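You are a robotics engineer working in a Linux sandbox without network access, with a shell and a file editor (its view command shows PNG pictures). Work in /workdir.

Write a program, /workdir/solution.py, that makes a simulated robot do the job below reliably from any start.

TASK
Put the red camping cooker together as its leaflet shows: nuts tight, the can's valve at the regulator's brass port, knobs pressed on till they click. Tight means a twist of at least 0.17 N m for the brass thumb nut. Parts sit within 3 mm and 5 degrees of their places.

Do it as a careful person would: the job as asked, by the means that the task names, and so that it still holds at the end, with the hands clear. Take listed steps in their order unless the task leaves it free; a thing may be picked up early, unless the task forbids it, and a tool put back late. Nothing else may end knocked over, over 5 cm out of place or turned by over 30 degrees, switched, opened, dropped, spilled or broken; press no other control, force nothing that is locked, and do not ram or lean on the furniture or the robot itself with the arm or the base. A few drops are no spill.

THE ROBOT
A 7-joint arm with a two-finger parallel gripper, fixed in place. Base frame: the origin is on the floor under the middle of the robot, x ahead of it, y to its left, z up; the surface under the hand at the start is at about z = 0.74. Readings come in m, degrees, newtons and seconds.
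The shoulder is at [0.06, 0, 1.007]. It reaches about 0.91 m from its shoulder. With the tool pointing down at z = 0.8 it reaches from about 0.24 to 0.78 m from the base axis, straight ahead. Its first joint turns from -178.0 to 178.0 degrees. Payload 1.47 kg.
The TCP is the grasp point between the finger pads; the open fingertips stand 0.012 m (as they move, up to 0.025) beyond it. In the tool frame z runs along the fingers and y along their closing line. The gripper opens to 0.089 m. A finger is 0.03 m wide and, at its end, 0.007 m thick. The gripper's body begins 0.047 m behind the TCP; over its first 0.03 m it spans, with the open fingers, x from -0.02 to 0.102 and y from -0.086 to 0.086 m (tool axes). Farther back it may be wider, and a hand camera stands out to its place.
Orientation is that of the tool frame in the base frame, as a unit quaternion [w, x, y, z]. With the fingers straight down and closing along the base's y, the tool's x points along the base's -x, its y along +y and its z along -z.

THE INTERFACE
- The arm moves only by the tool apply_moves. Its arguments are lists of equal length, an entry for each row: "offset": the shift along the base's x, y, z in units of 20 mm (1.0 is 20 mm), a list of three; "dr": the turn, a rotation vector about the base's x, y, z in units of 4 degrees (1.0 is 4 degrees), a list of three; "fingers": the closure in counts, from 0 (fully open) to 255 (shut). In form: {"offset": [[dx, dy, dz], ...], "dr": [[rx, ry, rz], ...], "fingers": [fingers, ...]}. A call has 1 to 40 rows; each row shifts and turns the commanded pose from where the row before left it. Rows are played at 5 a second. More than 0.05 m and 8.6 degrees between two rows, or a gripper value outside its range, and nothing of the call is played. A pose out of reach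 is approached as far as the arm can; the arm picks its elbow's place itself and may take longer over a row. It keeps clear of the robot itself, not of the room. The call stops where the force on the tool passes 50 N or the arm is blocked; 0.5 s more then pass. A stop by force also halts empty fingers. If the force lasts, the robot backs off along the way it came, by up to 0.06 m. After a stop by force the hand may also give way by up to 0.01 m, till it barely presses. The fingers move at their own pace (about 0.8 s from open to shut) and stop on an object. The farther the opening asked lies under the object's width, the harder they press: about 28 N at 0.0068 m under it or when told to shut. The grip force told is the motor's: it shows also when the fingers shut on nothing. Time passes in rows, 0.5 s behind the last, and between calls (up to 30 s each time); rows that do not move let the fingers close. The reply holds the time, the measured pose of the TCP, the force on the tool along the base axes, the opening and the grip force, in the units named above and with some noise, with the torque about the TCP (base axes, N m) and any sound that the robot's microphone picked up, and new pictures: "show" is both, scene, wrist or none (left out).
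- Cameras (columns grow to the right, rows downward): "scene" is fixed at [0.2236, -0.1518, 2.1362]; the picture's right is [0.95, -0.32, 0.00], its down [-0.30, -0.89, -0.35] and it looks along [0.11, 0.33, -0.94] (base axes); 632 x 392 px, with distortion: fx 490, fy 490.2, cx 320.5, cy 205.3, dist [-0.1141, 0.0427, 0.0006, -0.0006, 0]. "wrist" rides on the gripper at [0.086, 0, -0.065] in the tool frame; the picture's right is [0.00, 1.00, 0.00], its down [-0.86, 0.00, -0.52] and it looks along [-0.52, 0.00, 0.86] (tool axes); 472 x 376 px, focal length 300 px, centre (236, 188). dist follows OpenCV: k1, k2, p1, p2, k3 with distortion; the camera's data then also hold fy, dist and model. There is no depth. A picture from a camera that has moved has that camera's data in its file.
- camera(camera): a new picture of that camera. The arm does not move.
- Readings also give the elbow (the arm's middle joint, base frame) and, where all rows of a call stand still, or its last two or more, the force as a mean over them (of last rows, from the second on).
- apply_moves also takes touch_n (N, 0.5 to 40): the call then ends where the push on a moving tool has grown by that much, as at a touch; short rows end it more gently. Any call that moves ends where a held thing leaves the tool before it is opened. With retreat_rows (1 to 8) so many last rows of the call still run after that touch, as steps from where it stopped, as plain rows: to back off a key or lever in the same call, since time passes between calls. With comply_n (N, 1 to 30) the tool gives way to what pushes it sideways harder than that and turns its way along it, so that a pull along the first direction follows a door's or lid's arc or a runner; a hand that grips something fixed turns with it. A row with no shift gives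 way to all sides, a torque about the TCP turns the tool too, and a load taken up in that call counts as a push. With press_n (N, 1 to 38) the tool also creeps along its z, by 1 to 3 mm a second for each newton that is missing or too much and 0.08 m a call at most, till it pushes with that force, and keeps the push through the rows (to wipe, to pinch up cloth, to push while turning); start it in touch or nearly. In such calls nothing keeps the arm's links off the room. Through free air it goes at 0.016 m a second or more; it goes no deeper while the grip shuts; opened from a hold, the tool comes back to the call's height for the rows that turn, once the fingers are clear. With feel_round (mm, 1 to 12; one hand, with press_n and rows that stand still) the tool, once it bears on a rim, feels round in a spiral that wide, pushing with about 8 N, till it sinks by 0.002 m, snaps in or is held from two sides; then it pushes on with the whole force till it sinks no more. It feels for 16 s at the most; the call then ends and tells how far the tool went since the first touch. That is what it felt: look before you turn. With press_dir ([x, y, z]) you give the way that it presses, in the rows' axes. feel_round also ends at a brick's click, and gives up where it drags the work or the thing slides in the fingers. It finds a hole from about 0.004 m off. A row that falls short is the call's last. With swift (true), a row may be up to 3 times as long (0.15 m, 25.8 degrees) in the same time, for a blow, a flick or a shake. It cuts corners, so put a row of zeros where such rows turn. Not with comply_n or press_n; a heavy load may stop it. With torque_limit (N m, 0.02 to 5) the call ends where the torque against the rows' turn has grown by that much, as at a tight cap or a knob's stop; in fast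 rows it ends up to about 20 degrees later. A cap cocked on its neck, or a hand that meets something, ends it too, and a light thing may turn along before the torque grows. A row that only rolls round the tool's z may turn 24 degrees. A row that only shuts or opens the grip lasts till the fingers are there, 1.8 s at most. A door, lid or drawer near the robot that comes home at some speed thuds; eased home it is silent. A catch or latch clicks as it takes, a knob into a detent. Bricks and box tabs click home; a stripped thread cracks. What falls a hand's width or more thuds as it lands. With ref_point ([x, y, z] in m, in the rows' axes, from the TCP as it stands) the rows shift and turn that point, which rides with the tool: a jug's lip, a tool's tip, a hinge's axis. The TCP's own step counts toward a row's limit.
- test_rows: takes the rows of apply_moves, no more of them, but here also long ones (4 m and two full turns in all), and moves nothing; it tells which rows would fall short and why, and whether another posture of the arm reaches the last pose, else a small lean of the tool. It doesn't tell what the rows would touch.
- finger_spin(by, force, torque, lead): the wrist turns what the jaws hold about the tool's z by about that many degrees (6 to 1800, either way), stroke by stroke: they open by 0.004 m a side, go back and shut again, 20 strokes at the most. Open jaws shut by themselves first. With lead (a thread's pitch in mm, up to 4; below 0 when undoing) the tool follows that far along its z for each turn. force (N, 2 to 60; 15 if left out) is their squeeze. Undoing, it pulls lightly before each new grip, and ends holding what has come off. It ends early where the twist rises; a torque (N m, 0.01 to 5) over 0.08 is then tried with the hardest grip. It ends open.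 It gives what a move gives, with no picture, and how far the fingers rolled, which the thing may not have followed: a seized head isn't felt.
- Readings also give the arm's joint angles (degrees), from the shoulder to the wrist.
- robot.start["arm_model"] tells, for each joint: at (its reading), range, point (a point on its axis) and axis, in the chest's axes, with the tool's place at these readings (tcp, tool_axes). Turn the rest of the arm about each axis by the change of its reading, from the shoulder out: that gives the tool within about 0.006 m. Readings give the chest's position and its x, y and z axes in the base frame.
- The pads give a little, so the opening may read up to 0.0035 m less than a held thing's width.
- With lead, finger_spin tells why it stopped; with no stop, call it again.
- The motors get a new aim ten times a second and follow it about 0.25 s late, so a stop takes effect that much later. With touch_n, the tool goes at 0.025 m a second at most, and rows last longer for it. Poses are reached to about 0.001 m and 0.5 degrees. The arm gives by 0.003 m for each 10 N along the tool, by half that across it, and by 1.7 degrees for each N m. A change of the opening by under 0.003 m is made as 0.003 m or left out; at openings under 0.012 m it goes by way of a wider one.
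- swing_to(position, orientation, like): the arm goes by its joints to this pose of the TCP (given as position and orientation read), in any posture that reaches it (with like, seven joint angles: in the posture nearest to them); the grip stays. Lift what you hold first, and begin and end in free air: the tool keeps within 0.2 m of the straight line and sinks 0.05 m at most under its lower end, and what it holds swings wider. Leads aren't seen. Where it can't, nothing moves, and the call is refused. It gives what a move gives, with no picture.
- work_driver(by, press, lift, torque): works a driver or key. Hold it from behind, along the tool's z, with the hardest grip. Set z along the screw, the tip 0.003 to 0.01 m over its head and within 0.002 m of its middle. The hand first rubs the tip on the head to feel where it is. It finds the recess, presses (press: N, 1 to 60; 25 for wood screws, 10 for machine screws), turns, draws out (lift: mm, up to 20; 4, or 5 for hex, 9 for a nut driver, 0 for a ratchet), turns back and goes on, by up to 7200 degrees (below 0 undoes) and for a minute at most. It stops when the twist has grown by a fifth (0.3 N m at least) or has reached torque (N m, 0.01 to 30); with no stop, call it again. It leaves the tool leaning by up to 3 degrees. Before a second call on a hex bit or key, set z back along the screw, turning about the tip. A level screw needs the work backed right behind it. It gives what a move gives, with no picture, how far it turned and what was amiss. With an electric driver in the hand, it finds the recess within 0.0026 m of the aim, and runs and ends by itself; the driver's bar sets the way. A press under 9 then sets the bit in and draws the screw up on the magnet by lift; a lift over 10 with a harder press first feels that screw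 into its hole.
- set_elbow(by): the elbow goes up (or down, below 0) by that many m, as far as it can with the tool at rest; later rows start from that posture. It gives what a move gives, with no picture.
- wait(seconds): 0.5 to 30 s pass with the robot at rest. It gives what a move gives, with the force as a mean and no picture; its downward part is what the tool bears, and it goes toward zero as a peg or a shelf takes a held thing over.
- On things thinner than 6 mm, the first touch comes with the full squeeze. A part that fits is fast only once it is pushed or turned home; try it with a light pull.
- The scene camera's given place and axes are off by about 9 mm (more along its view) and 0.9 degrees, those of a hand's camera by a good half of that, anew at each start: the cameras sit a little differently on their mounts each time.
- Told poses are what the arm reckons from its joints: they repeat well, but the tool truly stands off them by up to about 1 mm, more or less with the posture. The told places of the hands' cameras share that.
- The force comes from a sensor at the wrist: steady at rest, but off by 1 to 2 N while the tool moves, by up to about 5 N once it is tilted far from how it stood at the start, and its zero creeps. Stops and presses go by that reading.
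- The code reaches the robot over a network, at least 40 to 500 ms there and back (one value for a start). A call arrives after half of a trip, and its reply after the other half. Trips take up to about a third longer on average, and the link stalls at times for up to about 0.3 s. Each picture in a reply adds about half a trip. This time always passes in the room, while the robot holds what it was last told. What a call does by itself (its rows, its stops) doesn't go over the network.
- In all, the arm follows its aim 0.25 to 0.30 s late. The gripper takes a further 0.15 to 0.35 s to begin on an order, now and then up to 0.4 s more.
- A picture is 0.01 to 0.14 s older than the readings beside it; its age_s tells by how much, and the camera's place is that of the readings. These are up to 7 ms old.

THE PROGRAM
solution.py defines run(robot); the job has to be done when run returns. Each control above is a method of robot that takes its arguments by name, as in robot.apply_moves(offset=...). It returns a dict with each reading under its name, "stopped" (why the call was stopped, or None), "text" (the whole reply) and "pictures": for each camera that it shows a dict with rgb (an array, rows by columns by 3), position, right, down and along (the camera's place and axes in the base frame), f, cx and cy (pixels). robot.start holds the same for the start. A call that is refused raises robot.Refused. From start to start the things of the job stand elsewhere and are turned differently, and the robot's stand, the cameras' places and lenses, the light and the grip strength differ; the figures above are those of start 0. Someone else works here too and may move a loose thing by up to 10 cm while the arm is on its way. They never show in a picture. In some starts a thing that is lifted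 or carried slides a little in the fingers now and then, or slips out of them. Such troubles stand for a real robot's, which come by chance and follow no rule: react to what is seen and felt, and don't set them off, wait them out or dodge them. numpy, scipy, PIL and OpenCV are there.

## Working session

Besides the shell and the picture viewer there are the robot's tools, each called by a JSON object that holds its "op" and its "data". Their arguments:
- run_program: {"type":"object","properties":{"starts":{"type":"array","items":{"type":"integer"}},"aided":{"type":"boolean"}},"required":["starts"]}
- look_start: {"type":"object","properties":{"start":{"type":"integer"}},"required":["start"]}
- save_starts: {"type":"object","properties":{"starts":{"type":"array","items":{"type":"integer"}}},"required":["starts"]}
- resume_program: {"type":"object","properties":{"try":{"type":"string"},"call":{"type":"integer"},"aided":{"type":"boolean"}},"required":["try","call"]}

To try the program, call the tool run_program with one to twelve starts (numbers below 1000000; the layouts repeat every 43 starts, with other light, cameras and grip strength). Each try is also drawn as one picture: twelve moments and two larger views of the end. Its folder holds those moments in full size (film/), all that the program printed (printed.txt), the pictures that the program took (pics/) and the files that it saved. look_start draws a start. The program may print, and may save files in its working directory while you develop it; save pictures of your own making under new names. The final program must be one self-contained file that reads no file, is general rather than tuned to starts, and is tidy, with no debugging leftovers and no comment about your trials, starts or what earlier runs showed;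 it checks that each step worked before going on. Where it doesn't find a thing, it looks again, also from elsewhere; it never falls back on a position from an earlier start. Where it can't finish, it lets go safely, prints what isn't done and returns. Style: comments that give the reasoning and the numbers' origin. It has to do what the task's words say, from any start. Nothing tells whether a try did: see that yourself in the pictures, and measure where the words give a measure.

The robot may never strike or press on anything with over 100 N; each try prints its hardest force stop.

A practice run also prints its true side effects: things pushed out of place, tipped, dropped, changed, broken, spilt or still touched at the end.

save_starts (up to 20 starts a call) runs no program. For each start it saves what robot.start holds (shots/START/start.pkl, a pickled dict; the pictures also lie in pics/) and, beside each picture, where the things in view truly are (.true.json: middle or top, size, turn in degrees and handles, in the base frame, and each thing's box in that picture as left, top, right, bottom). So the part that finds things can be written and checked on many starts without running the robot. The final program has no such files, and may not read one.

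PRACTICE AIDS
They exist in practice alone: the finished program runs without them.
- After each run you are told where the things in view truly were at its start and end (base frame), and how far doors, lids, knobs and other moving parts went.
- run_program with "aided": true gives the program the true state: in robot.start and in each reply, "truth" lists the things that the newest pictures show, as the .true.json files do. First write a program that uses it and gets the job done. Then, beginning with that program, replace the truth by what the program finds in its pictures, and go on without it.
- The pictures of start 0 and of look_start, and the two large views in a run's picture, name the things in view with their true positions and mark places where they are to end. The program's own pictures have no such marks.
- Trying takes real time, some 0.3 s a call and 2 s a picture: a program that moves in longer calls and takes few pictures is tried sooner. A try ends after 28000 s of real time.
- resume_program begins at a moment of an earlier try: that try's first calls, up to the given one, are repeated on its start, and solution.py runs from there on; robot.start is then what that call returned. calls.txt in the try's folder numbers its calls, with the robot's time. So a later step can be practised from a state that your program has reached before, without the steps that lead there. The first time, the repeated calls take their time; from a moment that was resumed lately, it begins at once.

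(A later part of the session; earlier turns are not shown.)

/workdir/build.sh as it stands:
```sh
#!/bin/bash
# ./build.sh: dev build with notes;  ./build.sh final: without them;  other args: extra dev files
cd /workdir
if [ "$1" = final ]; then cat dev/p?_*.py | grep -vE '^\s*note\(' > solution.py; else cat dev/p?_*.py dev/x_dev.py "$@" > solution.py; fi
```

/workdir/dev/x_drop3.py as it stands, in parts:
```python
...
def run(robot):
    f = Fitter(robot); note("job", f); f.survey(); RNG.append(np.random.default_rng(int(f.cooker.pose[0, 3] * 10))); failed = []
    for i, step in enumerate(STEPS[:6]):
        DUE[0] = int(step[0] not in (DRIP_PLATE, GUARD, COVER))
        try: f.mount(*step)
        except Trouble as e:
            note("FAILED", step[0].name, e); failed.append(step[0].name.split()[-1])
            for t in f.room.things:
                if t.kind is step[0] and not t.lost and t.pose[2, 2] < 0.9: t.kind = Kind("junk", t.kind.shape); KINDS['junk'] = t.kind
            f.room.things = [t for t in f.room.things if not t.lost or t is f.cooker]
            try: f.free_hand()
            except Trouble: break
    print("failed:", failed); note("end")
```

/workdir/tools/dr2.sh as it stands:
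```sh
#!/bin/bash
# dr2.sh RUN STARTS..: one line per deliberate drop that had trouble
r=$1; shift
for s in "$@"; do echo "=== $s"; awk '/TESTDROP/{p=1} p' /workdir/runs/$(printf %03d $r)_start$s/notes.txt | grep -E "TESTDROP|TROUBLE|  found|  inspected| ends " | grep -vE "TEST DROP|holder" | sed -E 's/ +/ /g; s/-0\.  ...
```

```bash
cd /workdir && sed -i 's/enumerate(STEPS\[:6\])/enumerate(STEPS[:6] + STEPS[-3:])/' dev/x_drop3.py && ./build.sh dev/x_drop3.py && python3 -c "import solution"
```

```text
(no output)
```

{"op": "run_program", "data": {"starts": [52,55,59,61,63], "aided": true}}

```text
start 52: the program ran to its end; ended at 1816 s after 907 calls; force stops 0; side effects: camp nut on the floor; camp nut on the floor; picture: runs/041_start52/film.png
truly, at the start (base frame, m): red camping cooker middle [0.564, 0.32, 0.784], turned 48.0 degrees; burner body middle [0.473, 0.507, 0.767], turned -38.0 degrees; brass flame ring middle [0.312, 0.278, 0.749], turned -67.0 degrees; black burner top middle [0.382, 0.193, 0.748], turned -60.0 degrees; steel drip plate middle [0.231, 0.413, 0.748], turned -54.0 degrees; wind guard ring middle [0.391, 0.663, 0.754], turned -33.0 degrees; black pan arm middle [0.56, 0.044, 0.774], turned -48.0 degrees; black pan arm middle [0.591, 0.072, 0.774], turned -48.0 degrees; black pan arm middle [0.623, 0.1, 0.774], turned -48.0 degrees; black pan arm middle [0.654, 0.128, 0.774], turned -48.0 degrees; gas regulator middle [0.593, -0.046, 0.767], turned 40.0 degrees; slim butane can middle [0.888, 0.13, 0.771], turned -56.0 degrees; red bay cover middle [0.773, 0.218, 0.753], turned -46.0 degrees; brass thumb nut middle [0.466, 0.134, 0.751], turned -47.0 degrees; brass thumb nut middle [0.401, 0.121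, 0.751], turned -150.0 degrees; black gas knob middle [0.69, 0.015, 0.75], turned 132.0 degrees
truly, at the end (base frame, m): red camping cooker middle [0.563, 0.32, 0.784], turned 48.0 degrees; burner body middle [0.521, 0.298, 0.797], turned -71.0 degrees; brass flame ring middle [0.521, 0.298, 0.826], turned -63.0 degrees; black burner top middle [0.521, 0.298, 0.837], turned -140.0 degrees; steel drip plate middle [0.521, 0.297, 0.824], turned -132.0 degrees; wind guard ring middle [0.391, 0.663, 0.754], turned -33.0 degrees; black pan arm middle [0.56, 0.044, 0.774], turned -48.0 degrees; black pan arm middle [0.591, 0.072, 0.774], turned -48.0 degrees; black pan arm middle [0.623, 0.1, 0.774], turned -48.0 degrees; black pan arm middle [0.654, 0.128, 0.774], turned -48.0 degrees; gas regulator middle [0.593, -0.046, 0.767], turned 40.0 degrees; slim butane can middle [0.888, 0.13, 0.771], turned -56.0 degrees; red bay cover middle [0.773, 0.218, 0.753], turned -46.0 degrees; brass thumb nut middle [0.529, -0.071, 0.012], turned -16.0 degrees; black gas knob middle [0.702, 0.331, 0.826], turned 133.0 degrees; orange spark button middle [0.569, 0.181, 0.825], turned -49.0 degrees
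failed: ['nut', 'nut']

start 55: the program ran to its end; ended at 1534 s after 915 calls; force stops 0; side effects: camp nut on the floor; camp button on the floor; picture: runs/041_start55/film.png
truly, at the start (base frame, m): red camping cooker middle [0.551, 0.026, 0.784], turned -93.0 degrees; burner body middle [0.633, 0.235, 0.767], turned -73.0 degrees; brass flame ring middle [0.295, 0.142, 0.749], turned -39.0 degrees; black burner top middle [0.374, -0.003, 0.748], turned -96.0 degrees; steel drip plate middle [0.409, 0.354, 0.748], turned 3.0 degrees; wind guard ring middle [0.598, 0.35, 0.754], turned -60.0 degrees; black pan arm middle [0.323, -0.179, 0.774], turned -89.0 degrees; black pan arm middle [0.365, -0.179, 0.774], turned -89.0 degrees; black pan arm middle [0.407, -0.178, 0.774], turned -89.0 degrees; black pan arm middle [0.449, -0.178, 0.774], turned -89.0 degrees; gas regulator middle [0.263, -0.216, 0.767], turned -169.0 degrees; slim butane can middle [0.566, -0.324, 0.771], turned -88.0 degrees; red bay cover middle [0.597, -0.187, 0.753], turned -89.0 degrees; brass thumb nut middle [0.314, 0.006, 0.751], turned -102.0 degrees; brass thumb nut middle [0.343, -0.101, 0.751], turned -47.0 degrees; black gas knob middle [0.373, -0.276, 0.75], turned 23.0 degrees
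truly, at the end (base frame, m): red camping cooker middle [0.551, 0.026, 0.784], turned -93.0 degrees; steel drip plate middle [0.571, 0.071, 0.824], turned -93.0 degrees; wind guard ring middle [0.644, 0.298, 0.754], turned -59.0 degrees; black pan arm middle [0.323, -0.179, 0.774], turned -89.0 degrees; black pan arm middle [0.365, -0.179, 0.774], turned -89.0 degrees; black pan arm middle [0.407, -0.178, 0.774], turned -89.0 degrees; black pan arm middle [0.449, -0.178, 0.774], turned -89.0 degrees; gas regulator middle [0.263, -0.216, 0.767], turned -169.0 degrees; slim butane can middle [0.566, -0.324, 0.771], turned -88.0 degrees; red bay cover middle [0.597, -0.187, 0.753], turned -89.0 degrees; brass thumb nut middle [0.324, -0.132, 0.753], turned -126.0 degrees; black gas knob middle [0.451, -0.069, 0.826], turned 28.0 degrees; orange spark button middle [0.043, -0.348, 0.01], turned 74.0 degrees; blue lock knob middle [0.454, 0.011, 0.828], turned 81.0 degrees; pan arm holder middle [0.386, -0.181, 0.752], turned -89.0 degrees; cartridge rest middle [0.575, -0.323, 0.746], turned -88.0 degrees
failed: ['nut', 'nut', 'button']

start 59: the program ran to its end; ended at 1996 s after 1235 calls; force stops 0; side effects: none; picture: runs/041_start59/film.png
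truly, at the start (base frame, m): red camping cooker middle [0.501, 0.4, 0.784], turned -49.0 degrees; burner body middle [0.333, 0.609, 0.767], turned -134.0 degrees; brass flame ring middle [0.256, 0.322, 0.749], turned -48.0 degrees; black burner top middle [0.426, 0.21, 0.748], turned 20.0 degrees; steel drip plate middle [0.193, 0.479, 0.748], turned -45.0 degrees; wind guard ring middle [0.281, 0.7, 0.754], turned 32.0 degrees; black pan arm middle [0.498, 0.099, 0.774], turned -45.0 degrees; black pan arm middle [0.528, 0.129, 0.774], turned -45.0 degrees; black pan arm middle [0.557, 0.158, 0.774], turned -45.0 degrees; black pan arm middle [0.587, 0.188, 0.774], turned -45.0 degrees; gas regulator middle [0.532, 0.025, 0.767], turned -136.0 degrees; slim butane can middle [0.785, 0.133, 0.771], turned -40.0 degrees; red bay cover middle [0.738, 0.254, 0.753], turned -36.0 degrees; brass thumb nut middle [0.363, 0.276, 0.751], turned -3.0 degrees; brass thumb nut middle [0.479, 0.038, 0.751], turned 40.0 degrees; black gas knob middle [0.614, 0.032, 0.75], turned -139.0 degrees
truly, at the end (base frame, m): red camping cooker middle [0.501, 0.4, 0.784], turned -49.0 degrees; steel drip plate middle [0.485, 0.445, 0.824], turned -49.0 degrees; wind guard ring middle [0.281, 0.7, 0.754], turned 32.0 degrees; black pan arm middle [0.498, 0.099, 0.774], turned -45.0 degrees; black pan arm middle [0.528, 0.129, 0.774], turned -45.0 degrees; black pan arm middle [0.557, 0.158, 0.774], turned -45.0 degrees; black pan arm middle [0.587, 0.188, 0.774], turned -45.0 degrees; gas regulator middle [0.532, 0.025, 0.767], turned -136.0 degrees; slim butane can middle [0.785, 0.134, 0.771], turned -40.0 degrees; red bay cover middle [0.738, 0.254, 0.753], turned -36.0 degrees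; brass thumb nut middle [0.533, 0.39, 0.836], turned -2.0 degrees; brass thumb nut middle [0.436, 0.5, 0.836], turned 95.0 degrees; black gas knob middle [0.495, 0.261, 0.826], turned -101.0 degrees; blue lock knob middle [0.442, 0.322, 0.828], turned 137.0 degrees; pan arm holder middle [0.544, 0.142, 0.752], turned -45.0 degrees; cartridge rest middle [0.79, 0.14, 0.746], turned -40.0 degrees
failed: []

start 61: the program ran to its end; ended at 1413 s after 863 calls; force stops 0; side effects: none; picture: runs/041_start61/film.png
truly, at the start (base frame, m): red camping cooker middle [0.4, 0.433, 0.784], turned -143.0 degrees; burner body middle [0.324, 0.632, 0.767], turned -12.0 degrees; brass flame ring middle [0.161, 0.345, 0.749], turned 52.0 degrees; black burner top middle [0.23, 0.239, 0.748], turned 137.0 degrees; steel drip plate middle [0.135, 0.534, 0.748], turned -139.0 degrees; wind guard ring middle [0.288, 0.765, 0.754], turned -6.0 degrees; black pan arm middle [0.41, 0.133, 0.774], turned -41.0 degrees; black pan arm middle [0.438, 0.165, 0.774], turned -41.0 degrees; black pan arm middle [0.465, 0.197, 0.774], turned -41.0 degrees; black pan arm middle [0.492, 0.229, 0.774], turned -41.0 degrees; gas regulator middle [0.554, 0.007, 0.767], turned 127.0 degrees; slim butane can middle [0.625, 0.191, 0.771], turned -47.0 degrees; red bay cover middle [0.594, 0.343, 0.753], turned -45.0 degrees; brass thumb nut middle [0.317, 0.243, 0.751], turned 156.0 degrees; brass thumb nut middle [0.288, 0.205, 0.751], turned 60.0 degrees; black gas knob middle [0.475, 0.085, 0.75], turned -38.0 degrees
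truly, at the end (base frame, m): red camping cooker middle [0.398, 0.429, 0.784], turned -144.0 degrees; burner body middle [0.306, 0.614, 0.761], turned -121.0 degrees; black burner top middle [0.445, 0.442, 0.798], turned 117.0 degrees; steel drip plate middle [0.444, 0.442, 0.824], turned -144.0 degrees; wind guard ring middle [0.288, 0.765, 0.754], turned -6.0 degrees; black pan arm middle [0.411, 0.133, 0.774], turned -41.0 degrees; black pan arm middle [0.438, 0.165, 0.774], turned -41.0 degrees; black pan arm middle [0.465, 0.197, 0.774], turned -41.0 degrees; black pan arm middle [0.492, 0.229, 0.774], turned -41.0 degrees; gas regulator middle [0.554, 0.007, 0.767], turned 127.0 degrees; slim butane can middle [0.625, 0.191, 0.771], turned -47.0 degrees; red bay cover middle [0.594, 0.343, 0.753], turned -45.0 degrees; brass thumb nut middle [0.115, 0.186, 0.058], turned 179.0 degrees; brass thumb nut middle [0.383, 0.174, 0.752], turned 139.0 degrees; black gas knob middle [0.261, 0.449, 0.826], turned 64.0 degrees; orange spark button middle [0.424, 0.565, 0.825], turned -9.0 degrees
failed: ['body', 'nut', 'nut', 'ring', 'top', 'knob']

start 63: the program ran to its end; ended at 2808 s after 1547 calls; force stops 0; side effects: none; picture: runs/041_start63/film.png
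truly, at the start (base frame, m): red camping cooker middle [0.558, -0.071, 0.784], turned -177.0 degrees; burner body middle [0.471, 0.342, 0.767], turned 179.0 degrees; brass flame ring middle [0.324, 0.016, 0.749], turned -41.0 degrees; black burner top middle [0.35, -0.094, 0.748], turned 40.0 degrees; steel drip plate middle [0.42, 0.19, 0.748], turned -102.0 degrees; wind guard ring middle [0.657, 0.234, 0.754], turned -21.0 degrees; black pan arm middle [0.313, -0.28, 0.774], turned -86.0 degrees; black pan arm middle [0.355, -0.277, 0.774], turned -86.0 degrees; black pan arm middle [0.397, -0.273, 0.774], turned -86.0 degrees; black pan arm middle [0.439, -0.27, 0.774], turned -86.0 degrees; gas regulator middle [0.467, -0.425, 0.767], turned -143.0 degrees; slim butane can middle [0.629, -0.42, 0.771], turned -96.0 degrees; red bay cover middle [0.591, -0.287, 0.753], turned -84.0 degrees; brass thumb nut middle [0.37, -0.187, 0.751], turned -98.0 degrees; black gas knob middle [0.34, -0.388, 0.75], turned -52.0 degrees; orange spark button middle [0.372, -0.497, 0.748], turned 48.0 degrees
truly, at the end (base frame, m): red camping cooker middle [0.558, -0.071, 0.784], turned -177.0 degrees; burner body middle [0.604, -0.086, 0.797], turned -71.0 degrees; brass flame ring middle [0.604, -0.086, 0.826], turned -2.0 degrees; black burner top middle [0.604, -0.086, 0.837], turned 144.0 degrees; steel drip plate middle [0.605, -0.086, 0.824], turned -177.0 degrees; wind guard ring middle [0.657, 0.234, 0.754], turned -21.0 degrees; black pan arm middle [0.313, -0.28, 0.774], turned -86.0 degrees; black pan arm middle [0.355, -0.277, 0.774], turned -86.0 degrees; black pan arm middle [0.397, -0.273, 0.774], turned -86.0 degrees; black pan arm middle [0.439,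 -0.27, 0.774], turned -86.0 degrees; gas regulator middle [0.467, -0.425, 0.767], turned -143.0 degrees; slim butane can middle [0.629, -0.42, 0.771], turned -96.0 degrees; red bay cover middle [0.591, -0.287, 0.753], turned -84.0 degrees; brass thumb nut middle [0.677, -0.082, 0.836], turned 142.0 degrees; brass thumb nut middle [0.531, -0.09, 0.836], turned 89.0 degrees; black gas knob middle [0.454, 0.02, 0.826], turned 155.0 degrees
failed: []
```

```bash
cd /workdir; grep -hE "refused|noway" runs/041_start*/notes.txt | sed -E 's/ +/ /g' | cut -c1-150 | head -24; tools/dr2.sh 41 52 55 59 61 63
```

```text
 t=1144 refused 3 [ 62.7 0.1 3.8 130.7 -25.9 60.2 -55.6] [ 81.1 57.4 -30. 65.4 -1.7 124. 151. ]
 t=590 refused 3 [ 67. 11.4 2.1 144.1 -71.7 72.2 154.7] [ 80.1 13.3 0. 121.2 -28.4 57.3 -53.7]
 t=746 refused 3 [ 80.4 13.5 5. 116.4 -36.6 69.7 -48.4] [ 78. 5.8 0. 166.7 18. -47. -2.9]
 t=282 refused 3 [ 90.1 40.3 1.3 96.5 -93.6 53.9 131.4] [ 80.8 57.2 0. 50.2 -37. 86.8 -65.9]
 t=1110 refused 3 [ 82.7 34.5 1.7 88.1 -25.7 67.8 -59.4] [ 95.8 34.4 0. 106.8 -76.2 69.9 138.1]
 t=1067 refused 3 [ 30.7 15. 0.5 121.4 -35.2 57.1 -52.7] [ 42.7 14.5 0. 134.1 -75.6 63.3 144.3]
 t=1234 refused 3 [ 41.8 22.9 -1.2 126.9 -68.4 74.3 148.8] [ 28.7 12.7 0. 122.1 -29. 54.6 -58. ]
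 t=1412 refused 3 [ 29.8 13.3 1. 120.2 -28.9 55.7 -58.8] [ 44. 16.8 0. 134.8 -79.5 68.3 149.2]
 t=1987 refused 3 [ 40.3 3.5 2.1 136.6 -38.4 61.7 -41.9] [ 48.8 5.6 0. 142.6 -58.2 66.7 146.2]
=== 52
* t=510 nut 110 11.58| 0.19 T[-214 184 0. ] tilt0/0|! nut was not found
* t=570 nut 27 -5.36| 0.09 T[ -48 -195 -739] tilt90/64|! nut was not found|! flame ring is not where it was| 0.84 T[ 0 0 -0] tilt0/0| 0.71 T[ 0 0. -0] tilt0/0 4
=== 55
* t=390 nut 75 -9.75| 0.20 T[-3 20 -1] tilt0/90|! nut was not found
* t=434 nut 75 5.58| 0.51 T[-0 0 0] tilt90/90| 0.54 T[-0 -0 0] tilt90/90 4|! there is no room to take nut
* t=742 orange button 110 -0.44| 0.15 |! orange button was not found
* t=798 blue knob 110 -4.13| 0.60 | 0.62 4|ends [0.63, 0] 4| 0.72 | 0.69 4|ends [-0.23, 0.63] 4| 0.86 | 0.70 4|ends [0.0, -1.14] 4|! knob is not where it was| 0.79 T[0 0 0. ] tilt0/0| 0.72 T[0 0 0. ] tilt0/0 4|ends [0.0, -1.16] 4
=== 59
* t=422 nut 27 -3.48| 0.76 | 0.71 4|! fingers met something on way down to nut| 0.77 | 0.70 4| 0.62 T[ 0 0 -0] tilt90/90| 0.65 T[ 0 0 -0] tilt90/90 4| 0.63 T[ 0 0 -0] tilt90/90| 0.63 T[ 0 0 -0] tilt90/90 4| 0.83 T[0 0 0. ] tilt0/0| 0.77 T[1 0 0. ] tilt0/0 4
* t=1000 flame ring 40 -6.74| 0.88 T[ 0 0 -0] tilt0/0| 0.81 T[ 0 0 -0] tilt0/0 4|! burner top did not come up| 0.88 T[1 0 0] tilt0/0| 0.81 T[ 1 -0 0] tilt0/0 4
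=== 61
 TESTDROP t=141 burner body 75 -10.18| 0.74 T[-0 -0 -0] tilt180/180| 0.67 T[-0 -0 -0] tilt180/180 4|! fingers met something on way down to burner body| 0.67 T[-0 -0 -0] tilt180/180| 0.67 T[-0 -0 -0] tilt180/180 4| 0.48 T[0. -0 -1] tilt76/75|! burner body was not found
* t=399 nut 33 8.96| 0.49 T[-0 0 -0] tilt90/90|! nut was not found|! nut is not where it was| 0.76 T[-0 -0 0. ] tilt0/0| 0.67 T[-0 0 0. ] tilt0/0 4|! nut is not where it was| 0.77 T[-0 -0 0. ] tilt0/0| 0.66 T[-0 0. 0. ] tilt0/0 4|! nut is not where it was| 0.77 T[-0 -0 0. ] tilt0/0| 0.64 T[-0 0. 0. ] tilt0/0 4
* t=631 nut 40 -9.17| 0.32 T[-3 0 -0] tilt90/90|! nut was not found
* t=676 flame ring 27 -1.49| 0.79 T[-0 -0 -0] tilt0/0| 0.80 T[-0 -0 -0] tilt0/0 4|! flame ring does not sit right| 0.13 T[ 119 -167 29] tilt0/180|! flame ring was not found
* t=821 burner top 33 -8.84| 0.87 T[ 0. -0 0] tilt0/0| 0.76 T[-0 -0 0] tilt0/0 4|! burner top does not sit right| 0.45 T[ 116 -159 30. ] tilt0/90|! burner top was not found
* t=962 orange button 27 -3.47| 0.63 | 0.47 3|ends [0.0, 0] 3|! orange button is no longer in fingers| 0.72 | 0.69 4|ends [-0.25, 0] 4| 0.84 | 0.81 4|ends [0.0, -1.17] 4
* t=1250 blue knob 40 9.47| 0.44 |! blue knob was not found
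=== 63
* t=474 nut 40 4.16| 0.74 | 0.72 4| 0.78 | 0.69 4| 0.59 T[ 1. -0 -0] tilt90/90| 0.61 T[ 0 -0 -0] tilt90/90 4| 0.64 T[ 0. -0 -0] tilt90/90| 0.62 T[ 0. 0 -0] tilt90/90 4|! a swing was stopped: held thing left tool| 0.60 T[ 0 0 -0] tilt90/90| 0.60 T[ 0 -0 -0] tilt90/90 4| 0.61 T[ 0. -0 -0] tilt90/90| 0.61 T[ 0 0 -0] tilt90/90 4| 0.
* t=1158 nut 75 11.96| 0.71 T[ 0 -0 0. ] tilt180/180| 0.76 T[ 0 -0 0. ] tilt180/180 4| 0.59 T[ 0 -0 -0] tilt90/90| 0.60 T[ 0 -0 -0] tilt90/90 4| 0.63 T[ 0 0. -0] tilt90/90| 0.62 T[ 0 0 -0] tilt90/90 4| 0.84 T[ 0 -0 0. ] tilt0/0| 0.81 T[ 0 -0 0. ] tilt0/0 4|! nut did not come up| 0.83 T[ 0 -0 0. ] tilt0/0| 0.80 T[ 0 0. 0. ] tilt0
```

```bash
cd /workdir && for s in 59 61; do grep -B3 "fingers met" runs/041_start$s/notes.txt | grep -vE "TROUBLE|^--" | sed -E 's/ +/ /g; s/d=.*f=/f=/' | cut -c1-90 | head -6; done; grep -B2 "nut is not where" runs/041_start61/notes.txt | sed -E 's/ +/ /g' | cut -c1-130; grep -A9 "TESTDROP orange" runs/041_start61/notes.txt | sed -E 's/ +/ /g' | cut -c1-130 | tail -5
```

```text
 t=504 way brass thumb nut 66 66 1.57 0.33 True
 [54] t=515 refit brass thumb nut f=0.65 gap=37.1 
 t=520 met 2.74
 t=188 way burner body 66 66 1.09 2.10 True
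 [6] t=201 refit burner body f=0.72 gap=66.8 T[-1.1 -0.5 -0.3] tilt180/180
 t=206 met 9.70
 t=423 way brass thumb nut 0 0 2.48 0.25 False
 [29] t=431 refit brass thumb nut d=[-5.8 -5.8 -0. -0. -0. 0. ] f=0.00 gap=37.2 T[7.7 7.4 0. ] tilt0/0
 t=431 TROUBLE the brass thumb nut is not where it was
--
 t=480 way brass thumb nut 0 0 2.69 0.28 False
 [31] t=491 refit brass thumb nut d=[-5.1 -5.5 -0.1 -0. 0. -0. ] f=0.21 gap=36.8 T[4.6 5.7 0.1] tilt0/0
 t=491 TROUBLE the brass thumb nut is not where it was
--
 t=543 way brass thumb nut 0 0 5.75 0.28 False
 [33] t=554 refit brass thumb nut d=[-5. -5.4 -0.1 -0. 0. -0. ] f=0.21 gap=37.6 T[4.7 5.4 0.1] tilt0/0
 t=554 TROUBLE the brass thumb nut is not where it was
 t=1009 ends [0.0, 0.0] 3
 [84] t=1009 refit orange spark button d=[ 0.1 0. -0. -0. -0. -0.4] f=0.49 gap=88.4 
 t=1009 way orange spark button 24 90 0.33 0.21 True
 [85] t=1022 refit orange spark button d=[ 0.2 0.1 -0.1 0. 0. 1. ] f=0.88 gap=29.6 
 [86] t=1028 refit orange spark button d=[ 0.1 -0. -0. -0. 0. -0. ] f=0.92 gap=29.6 
```

```bash
cd /workdir && cat build.sh && wc -l dev/*.py
```

```text
#!/bin/bash
# ./build.sh: dev build with notes;  ./build.sh final: without them;  other args: extra dev files
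cd /workdir
if [ "$1" = final ]; then cat dev/p?_*.py | grep -vE '^\s*note\(' > solution.py; else cat dev/p?_*.py dev/x_dev.py "$@" > solution.py; fi
    12 dev/e1.py
    35 dev/e2.py
    36 dev/e3.py
    23 dev/kin.py
    52 dev/lib0.py
    14 dev/p0_head.py
    62 dev/p1_geom.py
   126 dev/p2_shape.py
   291 dev/p3_parts.py
   236 dev/p4_vision.py
   154 dev/p5_arm.py
   290 dev/p6_room.py
   174 dev/p7_search.py
   293 dev/p8_job.py
   294 dev/p9_work.py
    59 dev/x_a1.py
    14 dev/x_a2.py
    17 dev/x_a3.py
     8 dev/x_a4.py
    11 dev/x_a5.py
     4 dev/x_a6.py
     8 dev/x_a7.py
    50 dev/x_dev.py
    23 dev/x_drop.py
    22 dev/x_drop2.py
    52 dev/x_drop3.py
  2360 total
```

```bash
cd /workdir && cat dev/p8_job.py
```

```text
# ---------------------------------------------------------------- knowing where things are

SURE = 0.5                  # merit from which a sighting counts; chance matches stay under it
# Big things first, so that no small one is found in the details of a big one.
WANTED = (DRIP_PLATE, COVER, RACK, CAN, GUARD, BURNER, BURNER_TOP, FLAME_RING, REGULATOR, BLACK, BLUE, ORANGE, NUT, NUT)


class Scout:
    """Carries the camera about and keeps the room up to date."""

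    def __init__(self, robot):
        self.robot = robot
        self.arm = Arm(robot)
        self.room = Room(self.arm)
        self.cooker = None
        self.held, self.grip = None, None       # the thing in the hand, and its pose in the tool frame

    def travel(self, goal, swivel=0):
        load = self.held and (self.held.kind.shape, self.grip)
        for choice in sorted(SWIVELS, key=lambda s: abs(s - swivel)):
            try:
                for joints in self.room.route(goal, choice, self.held, load):
                    self.arm.swing(joints)
            except NoWay as trouble:
                note("noway", choice, self.arm.joints, locals().get("joints"), str(trouble)[:300])
                continue
            if self.arm.move(goal, still=1):
                raise Trouble(f"the arm was stopped on its way: {self.arm.reply['stopped']}")
            return
        raise NoWay("the arm found no clear way to a pose")

    def visit(self, goals):
        """A view from the first of these tool poses that the hand can get to with room to spare."""
        joints, margins = self.arm.solve(goals)
        cloud = self.room.cloud(self.held)
        for goal, q, margin in zip(goals, joints, margins):
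            if margin > 3 and self.room.clearance(q, self.arm.gap, cloud) > 20:
                try:
                    self.travel(goal)
                except NoWay:
                    continue
                return [self.arm.look()]
        return []

    def gaze(self, target, offset, roll=0.0):
        """A view of the target from this offset, or from nearer the base if that is out of reach."""
        eye = target + offset
        inward = -np.r_[eye[:2], 0] / np.linalg.norm(eye[:2])
        return self.visit([aim(eye + pull * inward, target, roll) for pull in (0, 50, -50, 100, -100, 150, 220, 300)])

    def close_up(self, target, sides, distance=200):
        """A slanting view of the target from one of these sides (headings), the steeper the better."""
        goals = []
        for slant, side in itertools.product((31, 15, 45, 60), sides):
            eye = target + carry(turn("z", side) @ turn("y", slant), (0, 0, distance))
            goals += [aim(eye, target, side - heading(eye) + roll) for roll in (0, 180, 90, -90)]
        return self.visit(sorted(goals, key=lambda goal: lean_of(goal) // 10))

    def find_cooker(self):
        """Look where the scene camera shows red, and failing that all along the front."""
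        picture = self.robot.start["pictures"]["scene"]
        guesses = [reddest_spot(View(picture, camera_pose(picture)))]
        guesses += [carry(turn("z", a), (520, 0, TABLE + DECK)) for a in (0, 40, -25, 70)]
        for guess in (g for g in guesses if g is not None):
            # The hand may start close to a wall, so it turns away from there before it unfolds.
            self.arm.swing(folded(heading(guess), self.arm.joints[6]))
            for _ in range(2):
                views = self.gaze(guess, carry(turn("z", heading(guess)), (450, 0, TABLE + 480)) - guess)
                if not views:
                    break
                # Till it is calibrated, the camera may be 15 mm nearer or farther than is stated.
                plan = Plan(views, upright(*guess[:2], TABLE), 350, 350)
                pose, merit = max((sighting(plan, COOKER, shift(0, 0, z), []) for z in span(16, 8)), key=lambda f: f[1])
                note("cooker", unscrew(pose), merit)
                if merit > 0.58:
                    return raised(pose, TABLE - pose[2, 3])
                guess = reddest_spot(views[0])
                if guess is None:
                    break
        raise Trouble("the cooker was not found")

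    def calibrate_camera(self):
        """Find the cooker, and with it how the hand camera truly sits; gives the views taken."""
        for _ in range(3):
            pose, views = self.find_cooker(), []
            self.cooker = Thing(COOKER, pose, mounted=True)
            self.room.things = [self.cooker]
            middle = carry(pose, (0, 0, DECK))
            for roll, slant in ((0, 0), (90, 0), (90, 31), (0, 31), (-90, 31), (-90, 0)):
                offset = carry(turn("z", heading(middle) + roll) @ turn("y", slant), (0, 0, 320))
                views += self.gaze(middle, offset, roll)
            mount, self.cooker.pose, found = calibrate(views, self.arm.mount, pose)
            note("mount", unscrew(inverse(MOUNT) @ mount), unscrew(self.cooker.pose), len(views), found)
            if len(views) >= 4 and found > 0.82:
                self.arm.mount = mount
                return views
        raise Trouble("the views of the cooker do not agree")

    def overview(self):
        """Views of the whole table.  The hand stays near the cooker, away from any wall."""
        frame = upright(*self.cooker.pose[:2, 3], TABLE, heading(self.cooker.pose[:3, 3]))
        views = []
        for ahead, left in ((-1, -1), (1, -1), (1, 0), (1, 1), (-1, 1), (-1, 0)):
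            target = carry(frame, (-20 + 130 * ahead, 290 * left, 0))
            views += self.gaze(target, carry(frame, (-40 + 80 * ahead, 220 * left, 420)) - target)
        return views

    def comb(self):
        """Nearer views of the table, tile by tile."""
        tiles = [(x, y) for x in (-330, -110, 110, 330) for y in (-260, -60, 140) if y < 0 or abs(x) > 200]
        return [view for x, y in tiles for view in self.gaze(carry(self.room.table, (x, y, 0)), (0, 0, 330))]

    def find_leaflet(self):
        """It stands behind the cooker, where the hand and the forearm have to keep clear of it."""
        table, views = self.room.table, []
        for places in (((-110, 90), (70, -90)), ((-200, -90), (-20, 90), (160, 90))):
            for x, roll in places:
                target = carry(table, (x / 2, 210, 110))
                views += self.gaze(target, carry(table, (x, -130, 450)) - target, roll)
            if views:
                plan = Plan(views, table @ shift(0, TABLE_Y / 2, 0), TABLE_X, TABLE_Y / 2, [self.cooker])
                pose, edges = sighting(plan, LEAFLET, np.eye(4), [self.cooker], range(-20, 21, 2))
                pose, ink = on_print(views, pose, hiding([self.cooker], pose))
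                note("leaflet", unscrew(inverse(table) @ pose), edges, ink, len(views))
                if min(edges, ink) > 0.35:
                    self.room.things.append(Thing(LEAFLET, pose))
                    return
        raise Trouble("the leaflet was not found")

    def survey(self):
        """Find the table, the leaflet and every part; parts that stay unfound are sought when they are due."""
        views = self.calibrate_camera()
        room, cooker = self.room, self.cooker
        frame = upright(*cooker.pose[:2, 3], TABLE, heading(cooker.pose[:3, 3]) - 90)
        for _ in range(2):
            views += self.overview()
            table, merit = sighting(Plan(views, frame, 720, 620, [cooker]), TABLE_TOP, np.eye(4), [], range(-90, 90, 2))
            note("table", unscrew(table), merit)
            if merit > 0.55:
                break
        else:
            raise Trouble("the edges of the table were not found")
        room.set_table(table)
        self.find_leaflet()
        missing = self.identify(views, WANTED)
        if missing:
            self.identify(self.comb(), missing)

    def identify(self, views, kinds, frame=None, half=(TABLE_X + 25, TABLE_Y + 25), fallen=False):
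        """Add to the room the things of these kinds that the views show; gives the kinds not found."""
        room, missing = self.room, []
        hiders = [t for t in room.things if t.kind in (COOKER, LEAFLET)]
        plan = Plan(views, room.table if frame is None else frame, *half, hiders)
        for kind in kinds:
            # The holder is sought together with the pan arms in it.
            stale = [t for t in room.things if kind is RACK and t.kind in (RACK, PAN_ARM) and not t.mounted]
            known = [t for t in room.things if not (t.lost or t in stale or t.kind is CAN_REST)]
            pose, merit = max((sighting(plan, kind, rest, known) for rest in kind.rests(fallen)), key=lambda f: f[1])
            new = [Thing(kind, pose, doubtful=fallen)]
            if kind is RACK:
                new, merit = self.racked(views, pose, known, fallen)
            elif kind is CAN and not any(t.kind is CAN_REST for t in room.things):
                room.things.append(Thing(CAN_REST, raised(pose, TABLE - pose[2, 3])))
            note("found", kind, pose, merit)
            if merit > SURE:
                for old in [t for t in room.things if t.kind is kind and t.lost][:1]:
                    stale.append(old)
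                    new[0].tried = old.tried
                room.things = [t for t in room.things if t not in stale] + new
            else:
                missing.append(kind)
        return missing

    def racked(self, views, pose, known, fallen):
        """The holder, which may point either way, with the pan arms still in it; and their merit."""
        options, due = [], len(SLOTS) - sum(t.kind is PAN_ARM for t in known)
        for rack in (pose, pose @ turn("z", 180)):
            blockers = hiding(known, rack)
            poses = [best_of(views, PAN_ARM.shape, askew(p), blockers) if fallen else p for p in rack @ SLOTS]
            fits = [sharpen(views, PAN_ARM, p, 2, blockers) for p in poses]
            merits = 1.5 * np.array([merit for _, merit in fits])       # a third of their edges is black on black
            note("racked", 100 * merits)
            filled = sorted(i for i in np.argsort(-merits)[:due] if merits[i] >= 0.6 * abs(merits.max())) or [0]
            arms = [Thing(PAN_ARM, fits[i][0], doubtful=fallen) for i in filled]
            options.append(([Thing(RACK, rack)] + arms, merits[filled].mean()))
        return max(options, key=lambda option: option[1])

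    def inspect(self, thing):
        """See from near by and from four sides how a small thing lies; gives the share of its edges found."""
        kind, middle, views = thing.kind, carry(thing.pose, thing.kind.middle), []
        for side in heading(thing.pose[:3, 1]) + np.array([0, 90, 180, 270]):
            views += self.close_up(middle, (side, side + 25, side - 25), 170)
        others = [t for t in self.room.things if t is not thing and not t.lost]
        blockers, thing.doubtful = hiding(others, thing.pose), False
        if not views:
            return 0.0
        if kind is PAN_ARM:
            thing.pose = best_of(views, kind.shape, askew(thing.pose), blockers)
            return self.refit(thing, views, 3, np.full(6, 2.0))
        plan = Plan(views, shift(*middle[:2], TABLE), 60, 60, [self.cooker])
        fits = [sighting(plan, kind, rest, others) for rest in kind.rests(True)]
        thing.pose, _ = max(fits + [sharpen(views, kind, thing.pose, 2, blockers)], key=lambda f: f[1])
        note("inspected", kind, thing.pose, _, len(views))
        if kind in KNOBS:
            ends = thing.pose, thing.pose @ shift(0, 0, kind.shape.box[1, 2]) @ turn("x", 180)
            note("ends", [round(float(bored(views, pose, blockers)), 2) for pose in ends], len(views))
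            thing.pose = max(ends, key=lambda pose: bored(views, pose, blockers))
        return self.refit(thing, views, 0, level(1, 1))

    def seek(self, kind):
        """A loose thing of this kind.  One that is lost is sought round its last place, then everywhere."""
        for attempt in range(4):
            due = [t for t in self.room.things if t.kind is kind and not t.mounted]
            lost = [t for t in due if t.lost]
            if due and not lost:
                if due[0].doubtful and kind.falls:
                    self.inspect(due[0])
                return due[0]
            if attempt == 3:
                raise Stuck(f"the {kind.name} was not found")
            self.arm.fingers(OPEN)
            if lost and attempt == 0:
                spot = np.r_[lost[0].pose[:2, 3], TABLE]
                views, area = self.gaze(spot, (0, 0, 330)), (shift(spot), (200, 200))
                for side in (90, -90):
                    views += self.close_up(spot, [heading(spot) + side, heading(spot) + 1.6 * side], 300)
            else:
                views, area = self.comb() + (self.overview() if attempt == 2 else []), ()
            if views and self.identify(views, [kind], *area, fallen=True) and kind is PAN_ARM:
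                self.identify(views, [RACK], *area, fallen=True)

    def in_sight(self, thing, view):
        """Whether the view shows enough of the thing's edges to judge by."""
        blockers = hiding([t for t in self.room.things if t is not thing], thing.pose)
        return len(view.edges(thing.kind.shape, thing.pose, blockers)[0]) > 15

    def refit(self, thing, views, reach, spread):
        """Fit a thing that is within reach mm of its pose; gives the share of its edges found."""
        shape = thing.kind.shape
        blockers = hiding([t for t in self.room.things if t is not thing], thing.pose)
        poses = nearby(thing.pose, reach, 1.0, (0,) if thing.kind.is_round(thing.pose) else span(reach / 2, 2))
        pose, found = fit(views, shape, poses[sweep(views, shape, poses, blockers).argmax()], spread, blockers)
        note("refit", thing, pose, found, views, blockers)
        thing.pose = pose
        return found

    def assembly(self):
        """The cooker with what is on it, as one shape.  Small parts have too much play to lend their edges."""
        whole = Shape()
        for thing in self.room.things:
            if thing.mounted:
                whole.include(thing.kind.shape, inverse(self.cooker.pose) @ thing.pose, thing.kind.shape.radius > 80)
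        return whole

    def move_assembly(self, pose):
        change = pose @ inverse(self.cooker.pose)
        for thing in self.room.things:
            if thing.mounted:
                thing.pose = change @ thing.pose

    def refit_cooker(self, views, newcomer=None):
        """Fit the cooker to views from where the hand works, so that the arm's own error there cancels.

        One close view tells its turn less well than that is known already.  But it is light, and
        pushing a part in may have shifted and turned it.
        """
        whole = self.assembly()
        blockers = [(newcomer.kind.shape, newcomer.pose) if newcomer else (self.held.kind.shape, views[0].tool @ self.grip)]
        pose, found = fit(views, whole, self.cooker.pose, level(1, 0.3 * (len(views) > 1), 0.7), blockers)
        shifted = best_of(views, whole, nearby(pose, 8, 1, span(2, 0.5)), blockers)
        if not np.allclose(shifted, pose):
            note("SHIFTED", unscrew(inverse(pose) @ shifted), found)
            pose, found = fit(views, whole, shifted, level(1, 0.5, 0.7), blockers)
        note("refit", self.cooker, pose, found, views, blockers)
        if found > 0.35:
            self.move_assembly(pose)
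        elif not newcomer:
            self.cooker.lost = True
            raise Trouble("the cooker is not where it was")

    def refind_cooker(self):
        whole, middle = Kind(COOKER.name, self.assembly(), "red"), carry(self.cooker.pose, (0, 0, DECK))
        views = [view for x in (-90, 90) for view in self.gaze(middle, carry(self.cooker.pose, (x, -90, 450)) - middle)]
        if views:
            pose, merit = sighting(Plan(views, self.cooker.pose, 330, 330), whole, np.eye(4), [], range(-44, 45, 2))
            note("cooker again", unscrew(inverse(self.cooker.pose) @ pose), merit)
            if merit > SURE:
                self.move_assembly(pose)
                self.cooker.lost = False
                return
        raise Trouble("the cooker was not found again")
```

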